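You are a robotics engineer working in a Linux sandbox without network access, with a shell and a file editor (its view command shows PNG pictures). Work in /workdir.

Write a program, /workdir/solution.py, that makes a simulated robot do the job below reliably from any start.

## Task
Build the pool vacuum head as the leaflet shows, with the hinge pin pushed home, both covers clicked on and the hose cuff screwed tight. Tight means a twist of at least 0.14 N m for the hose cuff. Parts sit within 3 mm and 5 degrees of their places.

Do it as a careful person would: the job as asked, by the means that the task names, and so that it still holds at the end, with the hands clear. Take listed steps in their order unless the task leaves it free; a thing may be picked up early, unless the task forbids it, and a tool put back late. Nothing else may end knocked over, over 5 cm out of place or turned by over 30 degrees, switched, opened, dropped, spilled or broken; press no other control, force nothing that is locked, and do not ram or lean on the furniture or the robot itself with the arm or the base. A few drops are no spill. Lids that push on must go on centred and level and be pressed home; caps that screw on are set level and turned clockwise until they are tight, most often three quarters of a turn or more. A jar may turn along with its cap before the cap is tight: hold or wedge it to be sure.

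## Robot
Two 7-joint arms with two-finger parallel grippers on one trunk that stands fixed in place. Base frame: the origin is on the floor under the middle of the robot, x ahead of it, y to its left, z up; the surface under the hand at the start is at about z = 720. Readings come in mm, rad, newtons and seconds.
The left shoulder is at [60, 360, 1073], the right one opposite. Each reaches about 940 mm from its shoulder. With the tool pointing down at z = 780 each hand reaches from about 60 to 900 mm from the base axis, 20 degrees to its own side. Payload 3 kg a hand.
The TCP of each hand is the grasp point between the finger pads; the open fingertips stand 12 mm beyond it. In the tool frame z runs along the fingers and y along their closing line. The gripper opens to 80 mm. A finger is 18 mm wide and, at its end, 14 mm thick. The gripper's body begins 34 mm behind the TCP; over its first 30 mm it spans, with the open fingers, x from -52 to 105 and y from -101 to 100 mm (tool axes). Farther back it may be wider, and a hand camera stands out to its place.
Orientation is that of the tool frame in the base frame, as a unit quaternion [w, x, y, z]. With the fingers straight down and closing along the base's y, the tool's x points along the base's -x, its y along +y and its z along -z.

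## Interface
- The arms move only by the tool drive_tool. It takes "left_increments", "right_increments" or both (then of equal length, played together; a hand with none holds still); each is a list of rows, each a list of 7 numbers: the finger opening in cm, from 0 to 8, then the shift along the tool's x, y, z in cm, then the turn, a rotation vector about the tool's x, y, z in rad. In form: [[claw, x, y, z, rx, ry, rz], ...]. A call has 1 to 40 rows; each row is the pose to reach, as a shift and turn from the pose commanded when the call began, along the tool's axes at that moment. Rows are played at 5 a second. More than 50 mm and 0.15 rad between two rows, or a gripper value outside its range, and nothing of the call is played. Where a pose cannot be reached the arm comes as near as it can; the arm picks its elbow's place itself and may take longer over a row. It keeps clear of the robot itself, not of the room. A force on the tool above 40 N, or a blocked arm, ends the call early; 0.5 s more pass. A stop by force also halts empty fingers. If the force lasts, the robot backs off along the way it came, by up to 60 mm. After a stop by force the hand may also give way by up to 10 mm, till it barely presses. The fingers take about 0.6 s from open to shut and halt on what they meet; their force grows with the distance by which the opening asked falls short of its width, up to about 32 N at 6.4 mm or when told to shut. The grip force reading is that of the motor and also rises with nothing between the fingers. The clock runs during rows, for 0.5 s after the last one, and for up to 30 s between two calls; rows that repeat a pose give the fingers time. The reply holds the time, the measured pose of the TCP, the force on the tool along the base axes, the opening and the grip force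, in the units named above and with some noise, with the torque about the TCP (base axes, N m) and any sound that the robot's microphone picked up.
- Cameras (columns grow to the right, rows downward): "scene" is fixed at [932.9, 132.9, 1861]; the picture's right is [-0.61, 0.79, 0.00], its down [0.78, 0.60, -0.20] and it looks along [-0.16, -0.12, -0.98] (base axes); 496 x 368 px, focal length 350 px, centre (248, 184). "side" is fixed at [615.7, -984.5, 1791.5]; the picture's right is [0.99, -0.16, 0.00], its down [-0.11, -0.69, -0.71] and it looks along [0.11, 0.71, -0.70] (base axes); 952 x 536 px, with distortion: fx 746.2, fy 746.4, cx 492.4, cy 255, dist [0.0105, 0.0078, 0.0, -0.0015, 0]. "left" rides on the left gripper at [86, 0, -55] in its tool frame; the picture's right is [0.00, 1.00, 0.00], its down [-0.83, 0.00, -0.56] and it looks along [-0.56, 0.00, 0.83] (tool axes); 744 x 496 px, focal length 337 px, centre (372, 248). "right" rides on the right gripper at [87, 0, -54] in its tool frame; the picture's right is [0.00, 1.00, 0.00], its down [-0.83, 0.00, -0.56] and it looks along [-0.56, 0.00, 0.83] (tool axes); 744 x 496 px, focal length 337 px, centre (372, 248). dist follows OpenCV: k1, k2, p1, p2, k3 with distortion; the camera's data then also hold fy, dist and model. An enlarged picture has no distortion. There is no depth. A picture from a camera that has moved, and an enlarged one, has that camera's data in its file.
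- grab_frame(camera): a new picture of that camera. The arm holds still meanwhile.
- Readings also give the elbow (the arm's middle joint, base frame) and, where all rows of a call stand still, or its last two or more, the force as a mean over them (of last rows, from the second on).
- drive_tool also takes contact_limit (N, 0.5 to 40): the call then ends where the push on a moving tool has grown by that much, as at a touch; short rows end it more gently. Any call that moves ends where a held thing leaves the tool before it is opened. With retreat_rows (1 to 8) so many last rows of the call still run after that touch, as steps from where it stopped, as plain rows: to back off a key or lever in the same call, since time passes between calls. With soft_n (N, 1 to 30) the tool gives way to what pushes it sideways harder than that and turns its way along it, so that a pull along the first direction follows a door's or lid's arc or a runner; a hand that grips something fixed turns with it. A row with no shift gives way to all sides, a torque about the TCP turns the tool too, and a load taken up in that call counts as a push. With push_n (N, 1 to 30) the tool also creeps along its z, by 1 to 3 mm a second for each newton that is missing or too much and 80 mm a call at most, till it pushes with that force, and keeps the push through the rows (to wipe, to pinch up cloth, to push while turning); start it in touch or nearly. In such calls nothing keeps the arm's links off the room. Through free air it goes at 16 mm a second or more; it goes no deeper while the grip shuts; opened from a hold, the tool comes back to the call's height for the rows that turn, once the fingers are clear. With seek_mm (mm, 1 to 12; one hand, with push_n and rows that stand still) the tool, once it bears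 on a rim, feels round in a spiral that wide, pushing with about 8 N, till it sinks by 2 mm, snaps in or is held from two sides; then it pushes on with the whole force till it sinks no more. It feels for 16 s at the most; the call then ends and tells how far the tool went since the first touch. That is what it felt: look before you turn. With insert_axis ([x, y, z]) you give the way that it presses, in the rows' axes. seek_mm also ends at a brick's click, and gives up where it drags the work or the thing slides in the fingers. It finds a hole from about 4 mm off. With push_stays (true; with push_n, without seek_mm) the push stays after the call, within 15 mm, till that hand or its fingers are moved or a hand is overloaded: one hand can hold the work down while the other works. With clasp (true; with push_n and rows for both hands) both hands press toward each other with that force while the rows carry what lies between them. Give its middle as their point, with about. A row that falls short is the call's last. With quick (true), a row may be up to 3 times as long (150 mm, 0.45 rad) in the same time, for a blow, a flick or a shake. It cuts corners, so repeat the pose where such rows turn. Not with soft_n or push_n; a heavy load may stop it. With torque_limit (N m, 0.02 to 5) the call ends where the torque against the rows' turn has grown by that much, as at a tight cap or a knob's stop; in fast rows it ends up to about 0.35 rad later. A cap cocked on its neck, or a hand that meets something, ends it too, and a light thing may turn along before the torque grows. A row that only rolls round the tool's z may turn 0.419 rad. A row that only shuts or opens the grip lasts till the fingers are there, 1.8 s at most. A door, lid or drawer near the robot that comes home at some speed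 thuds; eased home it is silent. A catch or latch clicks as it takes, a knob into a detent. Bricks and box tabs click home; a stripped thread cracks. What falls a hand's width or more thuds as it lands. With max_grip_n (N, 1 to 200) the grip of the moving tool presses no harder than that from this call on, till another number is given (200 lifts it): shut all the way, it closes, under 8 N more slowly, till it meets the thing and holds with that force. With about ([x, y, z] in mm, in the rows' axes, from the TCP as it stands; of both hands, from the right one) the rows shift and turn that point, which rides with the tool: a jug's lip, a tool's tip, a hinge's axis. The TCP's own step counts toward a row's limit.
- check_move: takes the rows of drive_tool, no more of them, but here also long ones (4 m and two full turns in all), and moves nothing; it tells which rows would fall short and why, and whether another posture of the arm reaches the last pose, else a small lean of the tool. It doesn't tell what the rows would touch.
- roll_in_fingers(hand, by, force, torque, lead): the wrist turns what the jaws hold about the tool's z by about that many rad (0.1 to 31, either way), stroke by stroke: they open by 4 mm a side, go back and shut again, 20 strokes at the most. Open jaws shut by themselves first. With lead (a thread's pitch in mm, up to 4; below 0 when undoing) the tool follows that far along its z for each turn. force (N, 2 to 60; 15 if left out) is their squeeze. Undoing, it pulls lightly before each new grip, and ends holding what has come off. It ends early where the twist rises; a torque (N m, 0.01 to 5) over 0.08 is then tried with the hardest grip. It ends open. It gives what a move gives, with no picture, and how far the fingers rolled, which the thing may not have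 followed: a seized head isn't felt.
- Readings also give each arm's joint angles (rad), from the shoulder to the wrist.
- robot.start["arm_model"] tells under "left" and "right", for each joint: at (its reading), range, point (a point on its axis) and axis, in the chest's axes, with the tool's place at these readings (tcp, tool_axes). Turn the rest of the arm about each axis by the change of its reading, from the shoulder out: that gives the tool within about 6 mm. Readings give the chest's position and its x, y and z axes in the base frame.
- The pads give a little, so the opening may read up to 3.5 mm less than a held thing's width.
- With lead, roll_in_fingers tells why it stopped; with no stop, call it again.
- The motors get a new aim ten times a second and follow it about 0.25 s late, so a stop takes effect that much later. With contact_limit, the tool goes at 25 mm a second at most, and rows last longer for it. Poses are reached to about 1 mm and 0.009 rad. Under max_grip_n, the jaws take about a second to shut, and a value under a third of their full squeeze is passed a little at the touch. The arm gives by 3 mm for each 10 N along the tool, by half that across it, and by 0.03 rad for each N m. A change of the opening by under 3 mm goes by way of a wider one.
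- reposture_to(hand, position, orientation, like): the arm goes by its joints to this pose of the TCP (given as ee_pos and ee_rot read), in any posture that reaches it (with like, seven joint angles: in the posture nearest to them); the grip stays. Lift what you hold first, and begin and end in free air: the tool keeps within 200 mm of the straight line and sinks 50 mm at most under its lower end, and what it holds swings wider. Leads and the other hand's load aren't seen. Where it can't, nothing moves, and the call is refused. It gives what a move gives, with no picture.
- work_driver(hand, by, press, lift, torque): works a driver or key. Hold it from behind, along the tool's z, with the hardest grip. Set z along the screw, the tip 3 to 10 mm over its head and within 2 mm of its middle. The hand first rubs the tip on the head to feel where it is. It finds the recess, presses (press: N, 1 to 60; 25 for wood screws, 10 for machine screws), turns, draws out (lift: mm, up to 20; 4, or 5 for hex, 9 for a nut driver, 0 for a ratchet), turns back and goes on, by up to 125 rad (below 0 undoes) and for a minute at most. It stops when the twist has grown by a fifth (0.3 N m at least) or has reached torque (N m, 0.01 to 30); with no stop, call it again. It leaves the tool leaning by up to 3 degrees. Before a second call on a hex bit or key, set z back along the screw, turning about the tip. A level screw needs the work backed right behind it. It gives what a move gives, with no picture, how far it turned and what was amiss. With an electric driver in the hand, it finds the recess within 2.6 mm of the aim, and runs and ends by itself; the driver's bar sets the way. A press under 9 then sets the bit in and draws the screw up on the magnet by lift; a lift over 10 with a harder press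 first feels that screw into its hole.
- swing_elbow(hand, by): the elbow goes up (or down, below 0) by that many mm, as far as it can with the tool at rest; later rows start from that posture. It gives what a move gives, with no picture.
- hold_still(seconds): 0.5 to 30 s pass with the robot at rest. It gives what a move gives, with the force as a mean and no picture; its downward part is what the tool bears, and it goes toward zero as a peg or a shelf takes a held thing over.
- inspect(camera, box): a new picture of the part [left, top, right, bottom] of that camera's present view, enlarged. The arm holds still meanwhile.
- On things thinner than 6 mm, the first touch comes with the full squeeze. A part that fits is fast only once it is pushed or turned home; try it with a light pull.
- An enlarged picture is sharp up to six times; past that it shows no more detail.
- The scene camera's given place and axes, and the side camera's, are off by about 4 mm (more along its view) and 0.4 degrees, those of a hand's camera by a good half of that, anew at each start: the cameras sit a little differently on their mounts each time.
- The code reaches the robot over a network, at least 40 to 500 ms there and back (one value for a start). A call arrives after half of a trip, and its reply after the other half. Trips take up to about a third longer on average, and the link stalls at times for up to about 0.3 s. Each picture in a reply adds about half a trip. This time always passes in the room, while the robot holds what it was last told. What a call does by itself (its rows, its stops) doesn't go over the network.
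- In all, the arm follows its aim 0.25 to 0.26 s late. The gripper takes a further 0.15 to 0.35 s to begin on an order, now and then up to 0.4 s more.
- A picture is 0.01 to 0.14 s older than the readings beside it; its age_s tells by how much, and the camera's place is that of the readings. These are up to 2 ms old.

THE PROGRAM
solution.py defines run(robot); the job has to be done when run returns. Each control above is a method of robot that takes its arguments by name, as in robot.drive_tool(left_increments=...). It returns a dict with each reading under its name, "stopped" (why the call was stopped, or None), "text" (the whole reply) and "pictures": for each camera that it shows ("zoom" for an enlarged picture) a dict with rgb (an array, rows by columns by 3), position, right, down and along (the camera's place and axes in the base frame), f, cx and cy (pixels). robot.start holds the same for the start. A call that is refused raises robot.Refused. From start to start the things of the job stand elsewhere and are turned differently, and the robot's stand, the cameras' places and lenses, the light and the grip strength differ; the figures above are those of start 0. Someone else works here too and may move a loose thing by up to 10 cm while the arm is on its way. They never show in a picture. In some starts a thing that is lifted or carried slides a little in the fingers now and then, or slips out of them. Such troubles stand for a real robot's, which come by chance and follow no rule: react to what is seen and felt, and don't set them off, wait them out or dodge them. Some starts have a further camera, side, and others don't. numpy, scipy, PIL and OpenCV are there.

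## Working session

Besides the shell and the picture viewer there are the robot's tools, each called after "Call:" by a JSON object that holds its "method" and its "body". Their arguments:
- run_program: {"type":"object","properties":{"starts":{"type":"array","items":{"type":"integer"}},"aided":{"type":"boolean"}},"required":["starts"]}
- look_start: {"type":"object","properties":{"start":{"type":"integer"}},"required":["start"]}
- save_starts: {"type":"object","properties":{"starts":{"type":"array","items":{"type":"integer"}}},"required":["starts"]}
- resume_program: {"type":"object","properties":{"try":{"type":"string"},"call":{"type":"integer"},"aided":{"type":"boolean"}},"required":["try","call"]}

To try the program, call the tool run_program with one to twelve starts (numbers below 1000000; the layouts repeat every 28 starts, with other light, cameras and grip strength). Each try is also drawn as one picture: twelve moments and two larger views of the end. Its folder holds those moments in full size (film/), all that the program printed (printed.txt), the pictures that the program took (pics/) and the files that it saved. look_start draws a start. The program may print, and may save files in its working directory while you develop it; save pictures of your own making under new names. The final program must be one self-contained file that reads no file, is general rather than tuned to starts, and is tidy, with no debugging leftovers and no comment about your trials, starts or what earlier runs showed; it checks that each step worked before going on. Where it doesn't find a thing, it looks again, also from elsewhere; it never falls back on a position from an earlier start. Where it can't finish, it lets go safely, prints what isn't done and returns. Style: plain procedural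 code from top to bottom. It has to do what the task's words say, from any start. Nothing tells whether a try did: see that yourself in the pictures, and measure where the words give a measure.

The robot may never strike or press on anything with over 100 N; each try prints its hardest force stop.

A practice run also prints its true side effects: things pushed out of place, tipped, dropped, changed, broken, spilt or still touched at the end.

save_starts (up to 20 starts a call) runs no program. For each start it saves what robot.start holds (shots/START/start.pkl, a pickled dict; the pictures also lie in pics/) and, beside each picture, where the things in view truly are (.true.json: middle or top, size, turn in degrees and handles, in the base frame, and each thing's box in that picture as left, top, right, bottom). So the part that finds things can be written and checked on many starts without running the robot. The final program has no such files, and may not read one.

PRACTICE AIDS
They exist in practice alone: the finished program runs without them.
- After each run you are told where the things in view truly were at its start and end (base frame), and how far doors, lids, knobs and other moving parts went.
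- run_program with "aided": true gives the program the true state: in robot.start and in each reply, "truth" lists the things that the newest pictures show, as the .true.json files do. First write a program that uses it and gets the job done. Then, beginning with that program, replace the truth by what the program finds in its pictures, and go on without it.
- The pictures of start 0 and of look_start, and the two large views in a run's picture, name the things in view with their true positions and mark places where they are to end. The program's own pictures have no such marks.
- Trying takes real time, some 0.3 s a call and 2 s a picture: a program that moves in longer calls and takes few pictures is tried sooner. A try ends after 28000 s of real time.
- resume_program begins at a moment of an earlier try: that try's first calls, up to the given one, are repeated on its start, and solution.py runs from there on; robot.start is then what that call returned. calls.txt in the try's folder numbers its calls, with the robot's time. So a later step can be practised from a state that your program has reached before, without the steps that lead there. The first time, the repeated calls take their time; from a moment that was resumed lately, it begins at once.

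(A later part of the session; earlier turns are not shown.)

```bash
cd /workdir && cat src/b_*.py
```

```text
# ---------------------------------------------------------------- Seeing

CONTRAST = np.array([[0.3, 0.5, 0.2], [0.8, 0, -0.8], [-0.5, 1, -0.5]], np.float32)
TONE = np.array([[1, 0, -1], [-0.5, 1, -0.5], [1 / 3, 1 / 3, 1 / 3]], np.float32)   # warm, green, bright
WORK_AREA = rectangle(545, 1010, -520, 560, 0)
BEVEL = 0.6   # the parts' edges are rounded, so that even close by they show no more exactly than this


def headroom(points, table):
    """How far points are above the table, and above the leaflet and stock that stand behind the parts."""
    x, y, z = np.moveaxis(points, -1, 0)
    return z - table - 1.4 * np.maximum(x - np.where(abs(y - 50) < 290, 940, 1000), 0)


def tool_pose(reading, hand):
    return frame(reading[hand + '_ee_pos'], Rotation.from_quat(np.roll(reading[hand + '_ee_rot'], -1)).as_matrix())


def listed_camera(shot):
    return frame(shot['position'], Rotation.from_matrix(np.c_[shot['right'], shot['down'], shot['along']]).as_matrix())


def take_picture(job, hand):
    """A new picture: where it was taken from, and which pixels have which part's colour."""
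    shot = job['robot'].grab_frame(camera=hand)['pictures'][hand]
    rgb, tool = shot['rgb'].astype(np.float32), listed_camera(shot) @ inverse(job['listed mount'][hand])
    job['tool'][hand] = tool
    picture = {'hand': hand, 'tool': tool, 'camera': tool @ job['mount'][hand], 'f': shot['f'],
               'centre': np.array([shot['cx'], shot['cy']]) - 0.5, 'size': np.array(rgb.shape[1::-1]),
               'gripper': hand_shape(round(job['reading'][hand + '_finger_gap']) + 3),
               'colour': cv2.GaussianBlur(rgb @ CONTRAST.T, (0, 0), 0.7)}
    tone = np.log(cv2.GaussianBlur(rgb, (0, 0), 0.8) + 4) @ TONE.T
    pixels = np.stack(np.meshgrid(*map(np.arange, picture['size'])), -1)
    ground = on_level(picture, pixels, job['table'])[..., :2]
    picture['area'] = ((ground > WORK_AREA[0, :2]) & (ground < WORK_AREA[2, :2])).all(-1)
    picture['area'] &= cv2.dilate(outline(picture, picture['gripper'], tool, 4), np.ones((7, 7))) == 0
    if hand not in job['wood']:
        job['wood'][hand] = np.median(tone[picture['area']], axis=0)
    warm, green, bright = np.moveaxis(tone - job['wood'][hand], -1, 0)
    wood = picture['area'] & (abs(warm) < 0.1) & (abs(green) < 0.1)
    bright = bright - (np.median(bright[wood]) if wood.mean() > 0.03 else 0)
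    blue, yellow, red = warm < -0.95, (warm > 0.5) & (green > 0.2), (warm > 0.2) & (green < -0.2)
    plain = ~(blue | yellow | red)
    grey = plain & ((warm < -0.15) | (warm < -0.05) & (bright < -0.6))
    picture['sure'] = {'plate': blue, 'cover': yellow, 'pin': red, 'cuff': grey, 'wheel': grey & (bright < 0.5),
                       'weight': grey & (bright < 0.35), 'handle': grey & (bright > -0.4)}
    picture['maybe'] = {**dict.fromkeys(SHAPES, plain), 'plate': blue, 'cover': yellow, 'pin': red}
    return picture


def project(picture, points):
    seen = (points - picture['camera'][:3, 3]) @ picture['camera'][:3, :3]
    return seen[..., :2] / np.maximum(seen[..., 2:], 1.0) * picture['f'] + picture['centre']


def on_level(picture, pixels, height):
    """Where the rays through these pixels meet a level plane."""
    slopes = (pixels - picture['centre']) / picture['f']
    rays = slopes @ picture['camera'][:3, :2].T + picture['camera'][:3, 2]
    eye = picture['camera'][:3, 3]
    return eye + rays * (height - eye[2]) / np.minimum(rays[..., 2:], -1e-3)


def outline(picture, shape, pose, pieces=None):
    image = np.zeros(picture['size'][::-1], np.uint8)
    for corners in shape['hulls'][:pieces]:
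        pixels = (project(picture, carry(pose, corners)) * 8).round().astype(np.int32)
        cv2.fillConvexPoly(image, cv2.convexHull(pixels), 1, shift=3)
    return image


def hidden(shape, pose, eye, points, margin, pieces=None):
    """Which points a shape, grown by the margin, hides from the eye."""
    back = inverse(pose)
    eye = carry(back, eye)
    rays = carry(back, points) - eye
    near = np.linalg.norm(np.cross(unit(rays), shape['middle'] - eye), axis=1) < shape['radius'] + 2
    covered = np.zeros(len(points), bool)
    for planes in shape['planes'][:pieces] if near.any() else ():
        rate = planes[:, :3] @ rays[near].T
        cut = (margin - planes[:, :3] @ eye - planes[:, 3])[:, None] / np.where(rate == 0, 1e-12, rate)
        enter, leave = np.where(rate < 0, cut, 0).max(0), np.where(rate >= 0, cut, 1).min(0)
        covered[near] |= np.maximum(enter, 0) < np.minimum(leave, 1)
    return covered


def in_sight(picture, points, others):
    """Which points lie in the picture with neither the gripper nor another thing before them."""
    pixels, eye = project(picture, points), picture['camera'][:3, 3]
    keep = ((pixels > 4) & (pixels < picture['size'] - 5)).all(1)
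    keep[keep] = ~hidden(picture['gripper'], picture['tool'], eye, points[keep], 1.0, 4)
    for kind, pose in others:
        keep[keep] = ~hidden(SHAPES[kind], pose, eye, points[keep], 0.5)
    return keep


def visible_edges(picture, kind, pose, others):
    """Points and tangents, in the part's frame, of the creases and outlines that the picture should show."""
    shape, eye = SHAPES[kind], carry(inverse(pose), picture['camera'][:3, 3])
    edges = {'spacing': shape['spacing'], 'points': [], 'tangents': []}
    for a, b, r0, r1 in shape['cones']:
        axis = unit(b - a)
        along = (eye - a) @ axis
        across = eye - a - along * axis
        cosine = (r0 + (r1 - r0) * along / np.linalg.norm(b - a)) / (np.linalg.norm(across) + 1e-9)
        for sign in (-1, 1) if abs(cosine) < 0.98 else ():
            out = cosine * unit(across) + sign * np.sqrt(1 - cosine ** 2) * np.cross(axis, unit(across))
            add_line(edges, a + r0 * out, b + r1 * out)
    points, tangents = (np.vstack([shape[key], *edges[key]]) for key in ('points', 'tangents'))
    keep = abs(np.sum(unit(points - eye) * tangents, 1)) < 0.95
    keep[keep] = in_sight(picture, carry(pose, points[keep]), others)
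    keep[keep] = ~hidden(shape, np.eye(4), eye, points[keep], -0.12)
    return points[keep], tangents[keep]


def edge_motion(picture, pose, centre, points, tangents):
    """The edge points' pixels and normals, and how far each moves along its normal as the part or the camera moves.

    The part moves along and about the axes of the centre frame; the camera along and about its own.
    """
    places, camera = carry(pose, points), picture['camera']
    pixels = project(picture, places)
    normals = unit(project(picture, carry(pose, points + 0.1 * tangents)) - pixels)[:, ::-1] * (1, -1)
    pull = np.stack([np.sum((project(picture, places + 0.01 * axis) - pixels) * normals, 1) * 100 for axis in LEVEL], 1)
    rates = [np.c_[pull @ about[:3, :3], np.radians(np.cross(places - about[:3, 3], pull)) @ about[:3, :3]]
             for about in (centre, camera)]
    return pixels, normals, rates[0], -rates[1]


def edge_strength(picture, kind, pixels, normals, offsets):
    """The contrast at these offsets along each normal, where the part's colour is close by."""
    pitch = offsets[1] - offsets[0]
    spots = (pixels[:, None] + offsets[:, None] * normals[:, None]).astype(np.float32)
    along = (normals[:, None, ::-1] * (1, -1)).astype(np.float32)
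    profile = sum(cv2.remap(picture['colour'], spots + slide * along, None, cv2.INTER_LINEAR,
                            borderMode=cv2.BORDER_REPLICATE) for slide in range(-2, 3)) / 5
    rise = gaussian_filter1d(profile, 0.6 / pitch + 0.2, axis=1, order=1, mode='nearest') / pitch
    allowed = cv2.dilate(picture['maybe'][kind].astype(np.uint8), np.ones((5, 5)))
    return np.linalg.norm(rise, axis=2) / (profile[..., 0] + 30) * cv2.remap(allowed, spots, None, cv2.INTER_NEAREST)


def crests(strength):
    """How clear an edge each local maximum of the contrast is, from 0 to 1."""
    top = (strength >= np.roll(strength, 1, 1)) & (strength > np.roll(strength, -1, 1))
    top[:, [0, -1]] = False
    return top * np.clip((strength - 0.01) / (strength + 0.03), 0, 1)


def nearest_edges(picture, kind, pixels, normals, reach):
    """For each model point: how far off along its normal the likeliest edge is, and how clear that is."""
    offsets = np.arange(-reach - 2, reach + 2.1, 0.5)
    strength = edge_strength(picture, kind, pixels, normals, offsets)
    clear = crests(strength)
    best = (clear * np.exp(-(offsets / reach) ** 2)).argmax(1).clip(1, len(offsets) - 2)
    rows = np.arange(len(best))
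    left, top, right = (strength[rows, best + k] for k in (-1, 0, 1))
    fine = np.clip((right - left) / np.maximum(2 * top - left - right, 1e-9), -1, 1) / 4
    return offsets[best] + fine, clear[rows, best]


def centre_frame(kind, pose, axes):
    return frame(carry(pose, SHAPES[kind]['middle']), axes)


def untwisted(kind, pose, like):
    """A round part's pose, turned about its own axis so that it is nearest to another."""
    if kind not in AXES:
        return pose
    old, new = like[:3, :3] @ AXES[kind], pose[:3, :3] @ AXES[kind]
    angle = np.degrees(np.arctan2(np.linalg.norm(np.cross(old, new)), old @ new))
    return frame(pose[:3, 3], turn(unit(np.cross(old, new)), angle) @ like[:3, :3])


def slide_to_edges(pictures, kind, pose, spread, others, axes):
    """Tries many poses within the spread, from coarse to fine, and keeps the one with the most edges under it."""
    chance = np.random.default_rng(0)
    for scale in (1, 0.4, 0.15):
        steps = np.vstack([np.zeros(6), chance.normal(size=(2000, 6))])
        merit = -0.004 * scale * np.sum(steps ** 2, 1)
        steps = steps * spread * scale
        centre = centre_frame(kind, pose, axes)
        for picture in pictures:
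            points, tangents = visible_edges(picture, kind, pose, others)
            if len(points) > 10:
                some = chance.permutation(len(points))[:400]
                pixels, normals, rates, _ = edge_motion(picture, pose, centre, points[some], tangents[some])
                moves = steps @ rates.T
                reach = int(np.clip(3 * moves.std(), 4, 60))
                clear = crests(edge_strength(picture, kind, pixels, normals, np.arange(-reach, reach + 1.0)))
                blur = max(0.8, reach / 16)
                clear = np.minimum(gaussian_filter1d(clear, blur, axis=1) * 2.5 * blur, 1)
                merit += clear[np.arange(len(some)), (moves.round().astype(int) + reach).clip(0, 2 * reach)].mean(1)
        pose = nudged(centre, steps[merit.argmax()]) @ inverse(centre) @ pose
    return pose


def fit_edges(pictures, kind, pose, spread, others, axes=LEVEL, mount_spread=(1e-4,) * 6):
    """Fits a part's pose, and if asked the camera's mount, to the pictures' edges. Also gives the share that match.

    The spread tells how far off the pose may be, along and about the given axes.
    """
    first = pose
    pose = slide_to_edges(pictures, kind, pose, np.array(spread), others, axes)
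    stiffness = 1 / np.r_[spread, mount_spread] ** 2
    for reach in (4, 3, 2, 2):
        centre = centre_frame(kind, pose, axes)
        moved = np.r_[offset(centre_frame(kind, first, axes), pose @ inverse(first) @ centre_frame(kind, first, axes)),
                      np.zeros(6)]
        rows = [np.zeros((0, 14))]
        for picture in pictures:
            points, tangents = visible_edges(picture, kind, pose, others)
            if len(points):
                pixels, normals, *rates = edge_motion(picture, pose, centre, points, tangents)
                grain = max(1, BEVEL * picture['f'] / np.linalg.norm(centre[:3, 3] - picture['camera'][:3, 3]))
                gaps, clear = nearest_edges(picture, kind, pixels, normals, round(reach * grain))
                rows.append(np.c_[np.column_stack([*rates, gaps]) / grain, clear])
        rows = np.vstack(rows)
        if len(rows) < 20:
            return first, 0.0
        rates, gaps, clear, step = rows[:, :12], rows[:, 12], rows[:, 13], np.zeros(12)
        for _ in range(6):
            trust = 0.3 * clear / (1 + (4 * (gaps - rates @ step) / reach) ** 2)
            step = np.linalg.solve((rates.T * trust) @ rates + np.diag(stiffness),
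                                   (rates.T * trust) @ gaps - stiffness * moved)
        pose = nudged(centre, step[:6]) @ inverse(centre) @ pose
        for picture in pictures:
            picture['camera'] = nudged(picture['camera'], step[6:])
    return untwisted(kind, pose, first), np.mean((abs(gaps - rates @ step) < 1.0) & (clear > 0.15))


def colour_share(picture, kind, pose, others):
    """The share of the part's visible surface that may have its colour in the picture."""
    points = carry(pose, SHAPES[kind]['skin'][:300])
    pixels = project(picture, points[in_sight(picture, points, others)]).round().astype(int)
    return picture['maybe'][kind][pixels[:, 1], pixels[:, 0]].mean() if len(pixels) > 10 else 0.0


def resting(kind, rotation, spot, floor):
    """The part's pose when it lies on a floor, turned like this, with its middle over the spot."""
    shape = SHAPES[kind]
    lowest = 0 if kind == 'plate' else (shape['corners'] @ rotation[2]).min()
    return frame([*(spot[:2] - rotation[:2] @ shape['middle']), floor - lowest], rotation)


def guess_poses(picture, kind, mask, floor):
    """Slides the outline of the part, lying level, over the patches of a mask. Gives (match, pose) where it fits."""
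    shape, guesses = SHAPES[kind], []
    lying = [resting(kind, turn(Z, yaw), np.zeros(2), floor) for yaw in range(0, PERIODS[kind], 10)]
    middles = [carry(pose, shape['middle']) for pose in lying]
    mask = cv2.morphologyEx(mask.astype(np.uint8), cv2.MORPH_OPEN, np.ones((3, 3)))
    _, labels, boxes, seeds = cv2.connectedComponentsWithStats(cv2.dilate(mask, np.ones((5, 5))))
    for label, ((x, y, wide, high, area), seed) in list(enumerate(zip(boxes, seeds)))[1:]:
        matches, pad = [], picture['size'].max()
        patch = np.pad((mask * (labels == label)).astype(np.float32), pad)
        for pose, middle in zip(lying, middles):
            drawn = outline(picture, shape, frame(on_level(picture, seed, middle[2]) - middle) @ pose)
            if not 0 < 0.4 * drawn.sum() < area:
                break
            rim = max(2, round(np.sqrt(drawn.sum()) / 8))
            grown = cv2.dilate(drawn, np.ones((2 * rim + 1,) * 2))
            left, top, w, h = cv2.boundingRect(grown)
            inside, around = (image[top:top + h, left:left + w].astype(np.float32) for image in (drawn, grown - drawn))
            left, top = pad + x + left - round(seed[0]), pad + y + top - round(seed[1])
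            matches.append(cv2.matchTemplate(patch[top:top + high + h - 1, left:left + wide + w - 1],
                                             inside / inside.sum() - around / max(around.sum(), 1), cv2.TM_CCORR))
        matches = np.array(matches)
        for _ in range(6 if len(matches) else 0):
            k, row, column = np.unravel_index(matches.argmax(), matches.shape)
            if matches[k, row, column] < 0.45:
                break
            spot = on_level(picture, np.array([x + column, y + row]), middles[k][2])
            guesses.append((matches[k, row, column], frame(spot - middles[k]) @ lying[k]))
            size = int(0.6 * shape['radius'] * picture['f'] / np.linalg.norm(spot - picture['camera'][:3, 3]))
            alike = [apart(lying[k], pose)[1] < 50 for pose in lying[:len(matches)]]
            matches[alike, max(0, row - size):row + size, max(0, column - size):column + size] = 0
    return guesses


def support(pictures, votes, points):
    """How well each set of points agrees with the pictures' votes, from -1 to 1."""
    total = 0
    for picture, vote in zip(pictures, votes):
        column, row = np.moveaxis(project(picture, points).round().astype(int).clip(0, picture['size'] - 1), -1, 0)
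        total = total + vote[row, column].mean(-1)
    return total / len(pictures)


def likely_spots(pictures, votes, table, spacing):
    """The points over the table at which the pictures' votes meet, the likeliest first."""
    grid = np.mgrid[WORK_AREA[0, 0]:WORK_AREA[2, 0]:6, WORK_AREA[0, 1]:WORK_AREA[2, 1]:6, table + 8:table + 70:8]
    grid = grid.reshape(3, -1).T
    grid, spots = grid[headroom(grid, table) > 0], []
    scores = support(pictures, [cv2.GaussianBlur(vote, (0, 0), 4) for vote in votes], grid[:, None])
    scores -= (grid[:, 2] - table) / 500
    while len(spots) < 5 and scores.max() > 0.05:
        spots.append(grid[scores.argmax()])
        scores[np.linalg.norm(grid - spots[-1], axis=1) < spacing] = -1
    return spots


def twin_angles(kind, rotations, like):
    """The angle from each rotation to the nearest one in which the part looks as it does in another."""
    traces = np.einsum('...ij,kij->...k', rotations, like @ TWINS[kind][:, :3, :3])
    return np.degrees(np.arccos(np.clip((traces.max(-1) - 1) / 2, -1, 1)))


def tumbled_poses(pictures, votes, kind, spot, table):
    """Lets many random poses near a spot climb toward the pictures' votes. Gives the best that differ."""
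    shape, chance, count = SHAPES[kind], np.random.default_rng(0), 300
    points = shape['skin'][:80] - shape['middle']
    middles, rotations = spot + chance.normal(size=(count, 3)) * 10, Rotation.random(count, chance).as_matrix()
    merits = np.full(count, -9.0)
    for size in np.geomspace(1, 0.08, 120):
        new_middles = middles + chance.normal(size=(count, 3)) * size * shape['radius'] / 4
        new_rotations = turn(chance.normal(size=(count, 3)), size * 20) @ rotations
        placed = points @ new_rotations.transpose(0, 2, 1) + new_middles[:, None]
        merit = support(pictures, votes, placed) - np.maximum(table - placed[..., 2].min(1), 0) / 20
        better = merit > merits
        middles[better], rotations[better], merits[better] = new_middles[better], new_rotations[better], merit[better]
    poses, best = [], merits.max()
    while len(poses) < 8 and merits.max() > max(0.1, best - 0.25):
        k = merits.argmax()
        poses.append(frame(middles[k] - rotations[k] @ shape['middle'], rotations[k]))
        merits[twin_angles(kind, rotations, rotations[k]) < 20] = -9
    return poses
```

```bash
cd /workdir && cat src/c_*.py src/d_*.py
```

```text
# ---------------------------------------------------------------- Moving

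ROW_UNITS = np.array([0.1, 0.1, 0.1, *np.radians([1, 1, 1])])
CLEAR_HEIGHT = 75
GIVE = 0.3   # mm by which the arm yields to a newton along the tool


def from_shoulder(job, hand, points):
    return points - job['chest'] - (60, 360 * SIDE[hand], 0)


def wrist_roll(job, hand, poses):
    """The tool's heading, and how far that is from the middle of the wrist's range."""
    way = from_shoulder(job, hand, poses[..., :3, 3])
    heading = np.degrees(np.arctan2(-poses[..., 1, 0] - poses[..., 0, 1], poses[..., 1, 1] - poses[..., 0, 0]))
    middle = np.degrees(np.arctan2(way[..., 1], way[..., 0])) - 45 * SIDE[hand]
    roll = (heading - middle + 180) % 360 - 180
    return middle + roll, roll


def strain(job, hand, poses):
    """How awkward each tool pose is for the arm; infinite where it is out of reach."""
    way = from_shoulder(job, hand, poses[..., :3, 3] - 207 * poses[..., :3, 2])
    along = np.sum(way * poses[..., :3, 2], -1)
    stretch = np.hypot(along, np.sqrt(np.maximum(np.sum(way ** 2, -1) - along ** 2, 0)) - 88)
    lean = np.degrees(np.arccos(np.clip(-poses[..., 2, 2], -1, 1)))
    roll = abs(wrist_roll(job, hand, poses)[1])
    cost = (lean / 20) ** 2 + (roll / 90) ** 2 + (np.maximum(stretch - 680, 0) / 15) ** 2
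    return np.where((stretch > 708) | (lean > 65) | (roll > 150), np.inf, cost)


def glide(job, hand, start, end, step=40):
    """The poses on a straight way from start to end, turning the way round that the wrist can."""
    ends = []
    for pose in (start, end):
        heading = wrist_roll(job, hand, pose)[0]
        lean = Rotation.from_matrix(pose[:3, :3] @ DOWN @ turn(Z, -heading)).as_rotvec(degrees=True)
        ends.append(np.r_[pose[:3, 3], lean, heading])
    change = ends[1] - ends[0]
    count = int(max(np.linalg.norm(change[:3]) / step, (np.linalg.norm(change[3:6]) + abs(change[6])) / 7)) + 1
    return [frame(at[:3], turn(at[3:6]) @ turn(Z, at[6]) @ DOWN) for at in np.linspace(*ends, count + 1)[1:]]


def rows_for(job, hand, poses):
    rows = [[job['gap'][hand] / 10, *(offset(job['aim'][hand], pose) * ROW_UNITS)] for pose in poses]
    return {hand + '_increments': np.round(rows, 5).tolist()}


def drive(job, hand, poses, **options):
    """Plays the poses, and keeps track of the pose that the arm aims at. Tells whether it got to the end."""
    for first in range(0, len(poses), 24):
        some = poses[first:first + 24]
        job['reading'] = job['robot'].drive_tool(**rows_for(job, hand, some), **options)
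        job['tool'][hand] = tool_pose(job['reading'], hand)
        missed = offset(some[-1], job['tool'][hand])
        settled = first + 24 >= len(poses)
        stopped = job['reading']['stopped']
        trust = 1 if stopped or 'push_n' in options or np.linalg.norm(missed[:3]) > 2.5 and settled else 0.5
        job['aim'][hand] = nudged(some[-1], trust * missed)
        if 'push_n' in options:
            job['aim'][hand] = raised(job['aim'][hand], -GIVE * job['reading'][hand + '_force'][2])
        if stopped:
            return False
    return True


def move(job, hand, goal, step=40, **options):
    return drive(job, hand, glide(job, hand, job['aim'][hand], goal, step) + [goal] * 2, **options)


def lifted_clear(job, hand, pose):
    """The pose, raised till the hand and what it holds are above everything on the table."""
    corners = [hand_shape(80)['corners']]
    corners += [carry(thing['place'], SHAPES[thing['kind']]['corners']) for thing in job['things'] if thing['on'] == hand]
    points = carry(pose, np.vstack(corners))
    return raised(pose, max(0, job['table'] + CLEAR_HEIGHT - points[:, 2].min(), 5 - headroom(points, job['table']).min()))


def way_over(job, hand, start, goal):
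    """The poses that lead up, over everything on the table, and down to the goal."""
    corners = [start, *(lifted_clear(job, hand, pose) for pose in [start, *glide(job, hand, start, goal, 35)]), goal]
    return [pose for a, b in zip(corners, corners[1:]) if apart(a, b).max() > 0.01
            for pose in glide(job, hand, a, b, 45)] + [goal] * 2


def travel(job, hand, goal):
    return drive(job, hand, way_over(job, hand, job['aim'][hand], goal))


def park(job, hand):
    rest = frame((450, 420 * SIDE[hand], job['table'] + 280), DOWN)
    if apart(job['aim'][hand], rest).max() > 20:
        travel(job, hand, rest)


def make_room(job, hand):
    park(job, 'left' if hand == 'right' else 'right')


def set_fingers(job, hand, gap):
    """Opens or shuts the fingers, and gives the gap that they come to."""
    job['gap'][hand] = min(gap, 80)
    drive(job, hand, [job['aim'][hand]] * 4)
    return job['reading'][hand + '_finger_gap']


def view_of(job, hand, target, distance, heading=0, pitch=0):
    """The tool pose from which the camera sees the target, a little above the picture's middle."""
    rotation, mount = turn(Z, heading) @ turn(Y, -pitch) @ DOWN, job['mount'][hand]
    return frame(target - rotation @ carry(mount, distance * unit(np.array([0, -0.15, 1]))), rotation)


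def look_round(job, target, distance):
    """Close pictures of a spot from up to three sides, by the hand on its side."""
    hand, pictures = 'left' if target[1] > 0 else 'right', []
    make_room(job, hand)
    for heading in (-70, 0, 70):
        views = [lifted_clear(job, hand, view_of(job, hand, target, distance + extra, heading - 30 * SIDE[hand], pitch))
                 for pitch, extra in ((0, 0), (20, 70))]
        views = [view for view in views if strain(job, hand, view) < np.inf]
        if views:
            travel(job, hand, views[0])
            pictures.append(take_picture(job, hand))
    return pictures


# ---------------------------------------------------------------- Keeping track of the parts
# A thing has a kind, is on the table, on the plate or in a hand, and has its place in the frame of that.

COUNTS = {'plate': 1, **{kind: len(seats) for kind, seats in SEATS.items()}}
MATCH = 0.45
# How far off a part may be from where it is thought to be: shifts along, and turns about, three axes.
STEADY = [(2, 2, 0.3, 0.1, 0.1, 1), (6, 6, 0.5, 0.3, 0.3, 3)]
LYING = [(4, 4, 0.15, 0.2, 0.2, 5), (12, 12, 0.4, 0.6, 0.6, 15)]
ASKEW = [(4, 4, 2, 2, 2, 5), (10, 10, 6, 8, 8, 15)]
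HELD = [(0.5, 0.8, 0.5, 0.5, 0.5, 0.7), (0.5, 0.8, 5, 0.5, 0.7, 0.7), (3, 0.8, 4, 1.5, 6, 1.5), (8, 1, 10, 4, 18, 4)]
SET_DOWN = {'handle': (2, 1, 1, 3, 2, 2), 'pin': (0.5, 3, 0.5, 0.5, 0.5, 0.5), 'wheel': (2, 1, 3, 3, 3, 3),
            'weight': (1.5, 1.5, 3, 6, 6, 3), 'cover': (1, 1, 3, 2, 2, 1), 'cuff': (1, 1, 2, 3, 3, 3)}
# Rounds of views that cover the table, as (hand, x, y, heading); later rounds look from elsewhere.
SURVEYS = [[('left', 640, 260, 0), ('right', 640, -260, 0)],
           [('left', 700, 380, -20), ('left', 600, 90, 0), ('right', 700, -360, 20), ('right', 600, -90, 0)],
           [('left', 660, 200, 70), ('left', 700, 250, -80), ('right', 660, -200, -70), ('right', 700, -250, 80)]]


class Unfinished(Exception):
    """The job cannot go on."""


def base_of(job, on):
    if on in SIDE:
        return job['tool'][on]
    return pose_of(job, job['plate']) if on == 'plate' else np.eye(4)


def pose_of(job, thing):
    return base_of(job, thing['on']) @ thing['place']


def middle_of(job, thing):
    return carry(pose_of(job, thing), SHAPES[thing['kind']]['middle'])


def attach(job, thing, on, pose):
    thing.update(on=on, place=inverse(base_of(job, on)) @ pose)


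def things_on(job, on):
    return [thing for thing in job['things'] if thing['on'] == on]


def others_than(job, thing):
    return [(other['kind'], pose_of(job, other)) for other in job['things'] if other is not thing]


def forget(job, thing):
    job['things'] = [other for other in job['things'] if other is not thing]


def lacking(job):
    have = [thing['kind'] for thing in job['things']]
    return [kind for kind, count in COUNTS.items() if have.count(kind) < count]


def over_plate(job, point):
    return (abs(carry(inverse(pose_of(job, job['plate'])), point)[:2]) < (100, 160)).all()


def measure(job, pictures, thing, spreads, axes=LEVEL):
    """Corrects a thing's place by the pictures, and tells whether it is there.

    The spreads grow wider. A wider one has to match clearly better; the widest is tried only if no other matches.
    """
    kind, start, others, needed = thing['kind'], pose_of(job, thing), others_than(job, thing), MATCH
    for spread in spreads:
        if needed == MATCH or needed < 0.9 and spread is not spreads[-1]:
            pose, share = fit_edges(pictures, kind, start, spread, others, axes)
            if share > needed and any(colour_share(picture, kind, pose, others) > 0.55 for picture in pictures):
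                attach(job, thing, thing['on'], pose)
                needed = share + 0.1
    return needed > MATCH


def measure_resting(job, pictures, thing):
    kind = thing['kind']
    if thing['on'] == 'table':
        return measure(job, pictures, thing, ASKEW if kind == 'wheel' else LYING)
    spreads = np.outer((0.25, 1, 3), SET_DOWN[kind])[len(pictures) > 1:].tolist()
    return measure(job, pictures, thing, spreads, pose_of(job, job['plate'])[:3, :3])


def measure_held(job, picture, plan):
    """Measures a part in the fingers. One picture tells little of its distance, so that counts only after a slip."""
    thing = plan['thing']
    thing['place'] = plan['gripped']
    if not measure(job, [picture], thing, HELD, picture['tool'][:3, :3]):
        return False
    middle, was = (carry(place, SHAPES[thing['kind']]['middle']) for place in (thing['place'], plan['gripped']))
    ray = unit(middle - job['mount'][picture['hand']][:3, 3])
    along = (middle - was) @ ray
    if abs(along) < 3 and np.linalg.norm(middle - was - along * ray) < 1.5:
        thing['place'] = frame(-0.85 * along * ray) @ thing['place']
    else:
        plan['gripped'] = thing['place']
    return True


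def known_outlines(job, picture):
    """The pixels that the known parts, other than the plate, account for."""
    known = np.zeros(picture['size'][::-1], np.uint8)
    for kind, pose in others_than(job, job['plate']):
        known |= outline(picture, SHAPES[kind], pose)
    return known > 0


def find_plate(job, pictures):
    """Looks for the plate, with whatever sits on it."""
    plate, found = job['plate'], []
    kinds = {'plate'} | {thing['kind'] for thing in things_on(job, 'plate')}
    for picture in pictures:
        mask = np.any([picture['sure'][kind] for kind in kinds], axis=0) & picture['area']
        for match, pose in guess_poses(picture, 'plate', mask, job['table']):
            plate['place'] = pose
            pose, share = fit_edges([picture], 'plate', pose, LYING[0], others_than(job, plate))
            found.append((match + share, pose))
    score, pose = max(found, key=lambda sighting: sighting[0], default=(0, plate['place']))
    plate['place'] = pose
    if score > 1.25:
        job['things'].append(plate)


def find_level(job, pictures):
    """Looks for the lacking parts where they lie level on the table. Gives those that it finds."""
    found, added = [], []
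    for picture, kind in product(pictures, lacking(job)):
        mask = picture['sure'][kind] & picture['area'] & ~known_outlines(job, picture)
        for match, pose in guess_poses(picture, kind, mask, job['table'] + 5 * (kind == 'wheel')):
            pose, share = fit_edges([picture], kind, pose, (ASKEW if kind == 'wheel' else LYING)[0], others_than(job, None))
            found.append((match + share, {'kind': kind, 'on': 'table', 'place': pose}, picture))
    for score, thing, picture in sorted(found, key=lambda sighting: -sighting[0]):
        drawn = outline(picture, SHAPES[thing['kind']], thing['place']) > 0
        if score > 1.25 and thing['kind'] in lacking(job) and known_outlines(job, picture)[drawn].mean() < 0.45:
            job['things'].append(thing)
            added.append(thing)
    return added


def votes_for(job, pictures, kind):
    """For each pixel: 1 where it has the part's colour, -1 where it has not, and 0 where other things are in the way."""
    votes = []
    for picture in pictures:
        known = cv2.dilate(known_outlines(job, picture).astype(np.uint8), np.ones((5, 5))) > 0
        vote = np.where(picture['sure'][kind], 1.0, -1.0) * (picture['area'] & ~known)
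        votes.append(np.pad(vote[1:-1, 1:-1], 1).astype(np.float32))
    return votes


def find_tumbled(job, kind, spot, guesses=()):
    """Looks closely at a spot for a part that lies any way up, or on other things."""
    pictures, others = look_round(job, spot, 150 + 1.5 * SHAPES[kind]['radius']), others_than(job, None)
    if not pictures:
        return
    votes, found = votes_for(job, pictures, kind), []
    for pose in [*guesses, *tumbled_poses(pictures, votes, kind, spot, job['table'])]:
        for spread in ((4, 4, 4, 8, 8, 8), (2, 2, 2, 4, 4, 4)):
            pose, share = fit_edges(pictures, kind, pose, spread, others)
        found.append((share, support(pictures, votes, carry(pose, SHAPES[kind]['skin'][:300])), pose))
    share, backing, pose = max(found, key=lambda sighting: sighting[0] + sighting[1] / 2, default=(0, 0, None))
    if share > MATCH and backing > 0.15:
        thing = {'kind': kind}
        attach(job, thing, 'plate' if over_plate(job, carry(pose, SHAPES[kind]['middle'])) else 'table', pose)
        job['things'].append(thing)


def find_again(job, thing):
    forget(job, thing)
    find_tumbled(job, thing['kind'], middle_of(job, thing), [pose_of(job, thing)])


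def covered(job, thing):
    return thing['kind'] in ('wheel', 'weight') and any(
        other['kind'] == 'cover' and np.linalg.norm(middle_of(job, other) - middle_of(job, thing)) < 65
        for other in job['things'])


def inspect(job):
    """Measures the plate and the parts on it from several sides, and forgets what is not there."""
    pictures = look_round(job, middle_of(job, job['plate']), 250)
    if not measure(job, pictures, job['plate'], STEADY):
        forget(job, job['plate'])
        return
    for thing in things_on(job, 'plate'):
        if not (covered(job, thing) or measure_resting(job, pictures, thing)):
            forget(job, thing)


def take_round(job, views):
    pictures = []
    for hand, x, y, heading in views:
        if abs(y) < 230 or abs(job['aim']['left' if hand == 'right' else 'right'][1, 3]) < 230:
            make_room(job, hand)
        travel(job, hand, frame((x, y, job['table'] + 290), turn(Z, heading) @ DOWN))
        pictures.append(take_picture(job, hand))
    return pictures


def survey(job):
    """Checks that the plate and all parts are where they were, and searches for those that are not."""
    first_time, pictures = not job['things'], []
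    for views in SURVEYS:
        fresh = take_round(job, views)
        for thing in () if pictures else things_on(job, 'table'):
            if not any(measure(job, [picture], thing, LYING[:1]) for picture in fresh):
                forget(job, thing)
        pictures += fresh
        if 'plate' in lacking(job):
            find_plate(job, fresh)
        if 'plate' in lacking(job):
            continue
        for thing in find_level(job, fresh):
            if not first_time:
                find_again(job, thing)
        for kind in () if first_time and views is SURVEYS[0] else lacking(job):
            for spot in likely_spots(pictures, votes_for(job, pictures, kind), job['table'], SHAPES[kind]['radius'] + 20):
                if kind in lacking(job):
                    find_tumbled(job, kind, spot)
        if not lacking(job):
            break
    if 'plate' not in lacking(job) and things_on(job, 'plate'):
        inspect(job)


def find_all(job):
    for _ in range(3):
        if lacking(job):
            survey(job)
    if lacking(job):
        raise Unfinished('cannot find the ' + ' and the '.join(lacking(job)))


def calibrate(job, hand):
    """Measures how the camera really sits on the hand, and the table's height, from views round the plate."""
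    plate, pictures = job['plate'], []
    make_room(job, hand)
    target = carry(plate['place'], (0, 40 * SIDE[hand], 20))
    for heading, pitch, distance in ((0, 0, 260), (0, 25, 240), (70, 0, 220), (0, -20, 200), (-70, 0, 220)):
        travel(job, hand, view_of(job, hand, target, distance, heading - 30 * SIDE[hand], pitch))
        pictures.append(take_picture(job, hand))
    for spread in ((3, 3, 3, 0.1, 0.1, 1), (1, 1, 3, 0.1, 0.1, 0.3)):
        pose, share = fit_edges(pictures, 'plate', plate['place'], spread, others_than(job, plate),
                                mount_spread=(2, 2, 3, 0.3, 0.3, 0.3))
    if share < 0.5:
        return False
    for thing in job['things']:
        thing['place'] = raised(thing['place'], pose[2, 3] - job['table'])
    plate['place'], job['table'] = pose, pose[2, 3]
    job['mount'][hand] = inverse(pictures[0]['tool']) @ pictures[0]['camera']
    return True
```

```bash
cd /workdir && cat src/e_*.py; cat dev/wrap.py
```

```text
# ---------------------------------------------------------------- Choosing hand and grip

PICK_ROOM, RELEASE_ROOM = 14, 7
HOME = np.array([660, -10, 0])   # x, y and heading at which both hands reach all of the plate


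def cloud_of(parts):
    return np.vstack([np.zeros((0, 3))] + [carry(pose, np.vstack([SHAPES[kind]['skin'], SHAPES[kind]['points']]))
                                           for kind, pose in parts])


def clearance(tool, gap, cloud):
    """How near the hand comes to any of the points."""
    shape = hand_shape(round(gap))
    local = carry(inverse(tool), cloud)
    local = local[(abs(local[:, :2]) < 115).all(1) & (local[:, 2] < 22)]
    return min((local @ planes[:, :3].T + planes[:, 3]).max(1).min(initial=10) for planes in shape['planes'])


def crowding(job, tool, gap, cloud, own):
    """How close the hand comes, on its way down, to the table and the cloud. It must not touch its own part either."""
    room = headroom(carry(tool, hand_shape(round(gap))['corners']), job['table']).min()
    for height in (0, 12, 28, 50):
        if room > 1.5:
            room = min(room, clearance(raised(tool, height), gap, cloud))
        if room <= 1.5 or clearance(raised(tool, height), gap, own) < 1:
            return np.inf
    return max(0, 8 - room) ** 2 / 8


def plan_move(job, thing, goal, choices, whim=0):
    """The easiest way to take a part to the goal: the hand, the grip, and the part's twin at either end.

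    A part at the edge of reach may be picked a little askew; the fingers turn it straight as they shut.
    The whim adds chance to the costs, so that a way that has failed is not chosen again and again.
    """
    kind, ends = thing['kind'], (pose_of(job, thing), goal)
    centre = inverse(ends[0]) @ centre_frame(kind, ends[0], LEVEL)
    turns = np.vstack([centre @ spin(Z, skew) @ inverse(centre) @ TWINS[kind] for skew in (0, -12, 12)])
    holds = turns @ np.array([tool for _, tool, _ in choices])[:, None]
    cloud = cloud_of([(other['kind'], pose_of(job, other)) for other in job['things']
                      if other is not thing and other['on'] != kind])
    own = cloud_of([(kind, np.eye(4))] + [(other['kind'], other['place']) for other in things_on(job, kind)])
    costs = np.array([[strain(job, hand, end @ holds) for end in ends] for hand in SIDE])
    costs[..., len(TWINS[kind]):] += np.array([10, np.inf])[:, None, None]
    for k, end in enumerate(ends):
        heights = (end @ holds)[..., 2, :] @ np.c_[hand_shape(0)['corners'], np.ones(len(hand_shape(0)['corners']))].T
        costs[:, k, heights.min(-1) < job['table'] + 1.5] = np.inf
    fixed = [cost for cost, _, _ in choices] + job['chance'].uniform(0, whim, (2, len(choices)))
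    checked = np.zeros(costs.shape[1:], bool)
    for _ in range(600):
        totals = costs.min(3).sum(1) + fixed
        arm, grip = np.unravel_index(totals.argmin(), totals.shape)
        if totals[arm, grip] == np.inf:
            break
        twin, (_, tool, width) = costs[arm, :, grip].argmin(1), choices[grip]
        if checked[(0, 1), grip, twin].all():
            return {'hand': list(SIDE)[arm], 'thing': thing, 'grip': tool, 'width': width, 'goal': goal,
                    'cost': totals[arm, grip], 'pick': turns[twin[0]], 'put': turns[twin[1]]}
        if clearance(tool, width + RELEASE_ROOM, own) < 1:
            costs[:, :, grip] = np.inf
        for end, room in enumerate((PICK_ROOM, RELEASE_ROOM)):
            if not checked[end, grip, twin[end]]:
                checked[end, grip, twin[end]] = True
                costs[:, end, grip, twin[end]] += crowding(job, ends[end] @ holds[grip, twin[end]], width + room,
                                                           cloud, carry(ends[end], own))
    return None


def plate_at(job, x, y, heading):
    return frame((x, y, job['table']), turn(Z, heading))


def stance(pose):
    return np.array([*pose[:2, 3], np.degrees(np.arctan2(pose[1, 0], pose[0, 0]))])


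def room_beside(plate, points):
    return (abs(carry(inverse(plate), points)[:, :2]) - (90, 150)).max(1).min(initial=99)


def loose_parts(job):
    return [thing for thing in things_on(job, 'table') if thing is not job['plate']]


def plate_path(job):
    """Small steps, clear of the loose parts and the wheels' rest, that take the plate as near to home as it gets."""
    obstacles = job['rest'] + [(thing['kind'], thing['place']) for thing in loose_parts(job)]
    corners = np.vstack([carry(pose, SHAPES[kind]['corners']) for kind, pose in obstacles])
    origin = stance(pose_of(job, job['plate']))

    def place(cell):
        return plate_at(job, *(origin + np.multiply(cell, (5, 5, 2))))

    @lru_cache(None)
    def room(cell):
        return room_beside(place(cell), corners)

    def cost(cell):
        away = np.linalg.norm((origin + np.multiply(cell, (5, 5, 2)) - HOME) * (1, 1, 2))
        return away + 2 * max(0, 45 - room(cell))

    paths, frontier = {(0, 0, 0): [place((0, 0, 0))]}, [(0, 0, 0)]
    for _ in range(1500):
        if not frontier or cost(frontier[0]) < 4.1:
            break
        cell = frontier.pop(0)
        for step in product((-1, 0, 1), repeat=3):
            near = tuple(np.add(cell, step))
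            if near not in paths and room(near) >= min(14, room(cell)):
                paths[near] = paths[cell] + [place(near)]
                insort(frontier, near, key=cost)
    return paths[min(paths, key=cost)]


def free_spot(job, thing, near):
    """A spot on the table close to a given one, with room for the part and out of the plate's way."""
    cloud = cloud_of(others_than(job, thing) + job['rest'] + [('plate', plate_at(job, *HOME))])[::20, :2]
    spots = np.array(list(product(range(630, 840, 20), range(-420, 461, 20))))
    room = np.linalg.norm(spots[:, None] - cloud, axis=2).min(1) - SHAPES[thing['kind']]['radius']
    return spots[(np.linalg.norm(spots - near[:2], axis=1) + 20 * np.maximum(45 - room, 0)).argmin()]


def righted(kind, rotation, share):
    """The rotation, tilted by a share of the way to how the part stands when it is built in."""
    ups = TWINS[kind][:, 2, :3] @ rotation.T
    up = ups[ups[:, 2].argmax()]
    return turn(unit(np.cross(up, Z) + 1e-6 * X), share * np.degrees(np.arccos(min(up[2], 1)))) @ rotation


def plan_aside(job, thing, whim):
    """A way to take a part to a free spot, turning it as nearly upright as one grip allows."""
    kind, here = thing['kind'], middle_of(job, thing)
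    spot = free_spot(job, thing, np.array([680, np.clip(here[1], -260, 260)]))
    for share in (1, 0.8, 0.62, 0.45, 0.3, 0):
        rotation = righted(kind, pose_of(job, thing)[:3, :3], share)
        goals = [resting(kind, turn(Z, yaw) @ rotation, spot, job['table'] + 1) for yaw in (0, 90, 180, 270)]
        plans = [plan for goal in goals if (plan := plan_move(job, thing, goal, GRIPS[kind] + SPARE_GRIPS[kind], whim))]
        if plans:
            return min(plans, key=lambda plan: plan['cost'])
    return None


# ================================================================ development wrapper
import pickle as _pk, time as _time, traceback as _tb
np.set_printoptions(suppress=True, precision=1, linewidth=200)
_KIND = {'vacuum head plate':'plate','pole handle':'handle','hinge pin':'pin','vacuum head wheel':'wheel','ballast weight':'weight','wheel cover':'cover','hose cuff':'cuff'}
_S = {'n': 0, 'calls': 0, 'depth': 0, 'truth': None, 'log': open('log.txt', 'w'), 't0': _time.time()}
def _log(*a):
    print('  ' * _S['depth'] + ' '.join(str(x) for x in a), file=_S['log'], flush=True)
class _Robot:
    def __init__(s, r): s.r = r; s.start = r.start; s.Refused = r.Refused
    def __getattr__(s, name):
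        def call(**kw):
            _S['calls'] += 1
            rep = getattr(s.r, name)(**kw)
            if name == 'grab_frame':
                _S['shot'] = rep['pictures'][kw['camera']]; _S['truth'] = rep.get('truth'); _S['n'] += 1
            elif name == 'drive_tool':
                h = 'left' if 'left_increments' in kw else 'right'
                extra = [l for l in rep['text'].split('\n') if not l.startswith(('stopped', 'stops so', 'left_', 'right_', 'chest', 'time_s', 'right joints', 'left joints'))]
                _log('c%d t%.0f' % (_S['calls'], rep['time_s']), h[0], len(kw[h + '_increments']), rep[h + '_ee_pos'], 'gap', rep[h + '_finger_gap'], 'F', rep[h + '_force'], 'Tz', rep[h + '_wrist_torque'][2],
                     {k: v for k, v in kw.items() if 'incr' not in k} or '', 'STOP ' + rep['stopped'].split(':')[-1][:40] if rep['stopped'] else '', extra or '')
            return rep
        return call
def _trace(name, show=lambda *a, **k: '', out=lambda r: r):
    f = globals()[name]
    def g(*a, **k):
        _log('>', name, show(*a, **k)); _S['depth'] += 1
        try: r = f(*a, **k)
        finally: _S['depth'] -= 1
        _log('<', name, out(r)); return r
    globals()[name] = g
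_tp = take_picture
def take_picture(job, hand):
    p = _tp(job, hand); p['n'] = _S['n']; p['truth'] = _S['truth']
    shot = {k: v for k, v in _S['shot'].items() if k != 'rgb'}
    cv2.imwrite('p%03d.png' % p['n'], _S['shot']['rgb'][..., ::-1])
    state = {k: v for k, v in job.items() if k not in ('robot', 'reading')}
    state['reading'] = {k: v for k, v in job['reading'].items() if k not in ('pictures', 'truth', 'arm_model')}
    _pk.dump({'hand': hand, 'shot': shot, 'job': state, 'truth': _S['truth'], 'call': _S['calls']}, open('p%03d.pkl' % p['n'], 'wb'))
    return p
_fe = fit_edges
_S['tries'] = []
def fit_edges(pictures, kind, pose, spread, others, *a, **k):
    r = _fe(pictures, kind, pose, spread, others, *a, **k); _S['fit'] = r; _S['tries'].append(r); _S['pics'] = pictures
    return r
def _truth_error(pic, kind, pose):
    if not pic.get('truth'): return ''
    c = SHAPES[kind]['middle'] if kind != 'plate' else np.array([0, 0, 29.])
    d = [carry(pose, c) - t['centre'] for t in pic['truth'] if _KIND.get(t['name']) == kind]
    return 'true_err %s' % min(d, key=np.linalg.norm) if d else 'no truth'
_me = measure
_fits = []
def measure(job, pictures, thing, spread, *a, **k):
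    before = pose_of(job, thing); others = others_than(job, thing); kind = thing['kind']; _S['tries'] = []
    ok = _me(job, pictures, thing, spread, *a, **k); pose = pose_of(job, thing) if ok else _S['fit'][0]
    col = max(colour_share(p, kind, pose, others) for p in pictures)
    _fits.append({'n': [p['n'] for p in pictures], 'kind': kind, 'before': before, 'pose': pose, 'spread': spread, 'others': others, 'args': a, 'on': thing['on'], 'ok': ok})
    _log('p%s' % [p['n'] for p in pictures], kind, thing['on'], 'OK' if ok else 'FAIL', 'share', '/'.join('%.2f%s' % (r[1], '*' * np.allclose(r[0], pose)) for r in _S['tries']), 'col %.2f' % col, 'moved', offset(before, pose),
         ('place %s' % offset(np.eye(4), thing['place'])[:3]) if thing['on'] == 'plate' else '', _truth_error(pictures[0], kind, pose))
    return ok
_ft = find_tumbled
def find_tumbled(job, kind, spot, guesses=()):
    n = len(job['things']); _S['tries'] = []; others = others_than(job, None); t0 = _time.time()
    _log('> find_tumbled', kind, spot); _S['depth'] += 1
    try: _ft(job, kind, spot, guesses)
    finally: _S['depth'] -= 1
    ok = len(job['things']) > n; tries = _S['tries'][1::2]
    if tries:
        pose = pose_of(job, job['things'][-1]) if ok else max(tries, key=lambda r: r[1])[0]
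        _fits.append({'n': [p['n'] for p in _S['pics']], 'kind': kind, 'before': pose, 'pose': pose, 'others': others, 'on': 'tumbled', 'ok': ok})
        _log('< find_tumbled', ok, [p['n'] for p in _S['pics']], '/'.join('%.2f%s' % (r[1], '*' * np.allclose(r[0], pose)) for r in tries), offset(np.eye(4), pose), _truth_error(_S['pics'][0], kind, pose), '%.0fs' % (_time.time() - t0))
def _things(job): return 'lacking %s ' % lacking(job) + ' '.join('%s%s' % (t['kind'], middle_of(job, t).round().astype(int)) for t in things_on(job, 'table'))
def _plan(p): return p and '%s cost %.1f grip %s' % (p['hand'], p['cost'], offset(frame(rotation=DOWN), p['grip']))
_trace('survey', out=lambda r: _things(_S['job']))
_trace('calibrate', lambda job, hand: hand, lambda r: (r, round(_S['fit'][1], 2), _S['job']['table'], [offset(_S['job']['listed mount'][h], _S['job']['mount'][h]).round(2).tolist() for h in SIDE]))
_gr = grasp
def grasp(job, plan):
    _log('plan', plan['thing']['kind'], middle_of(job, plan['thing']), _plan(plan)); return _gr(job, plan)
_trace('install', lambda job, kind, seat, whim: (kind, seat, whim, 'real %.0f s' % (_time.time() - _S['t0'])))
for _n in ('shift_plate', 'grasp', 'line_up', 'push_in', 'put_in', 'give_up', 'set_down', 'make_way', 'leave', 'screw_tight', 'inspect', 'press_pin', 'find_plate'):
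    if _n in globals(): _trace(_n)
_be = begin
def begin(robot):
    _S['job'] = _be(robot); return _S['job']
_run = run
def run(robot):
    try: _run(_Robot(robot))
    except Exception: _log(_tb.format_exc()); raise
    finally:
        _pk.dump(_fits, open('fits.pkl', 'wb'))
        print('pictures', _S['n'], 'calls', _S['calls'], 'real', round(_time.time() - _S['t0']), 'failed fits', sum(not f['ok'] for f in _fits), {k: open('log.txt').read().count(v) for k, v in dict(drops='left the tool', surveys='> survey', inspects='> inspect', installs='> install', aside='> make_way', pushes='> push_in').items()})
```

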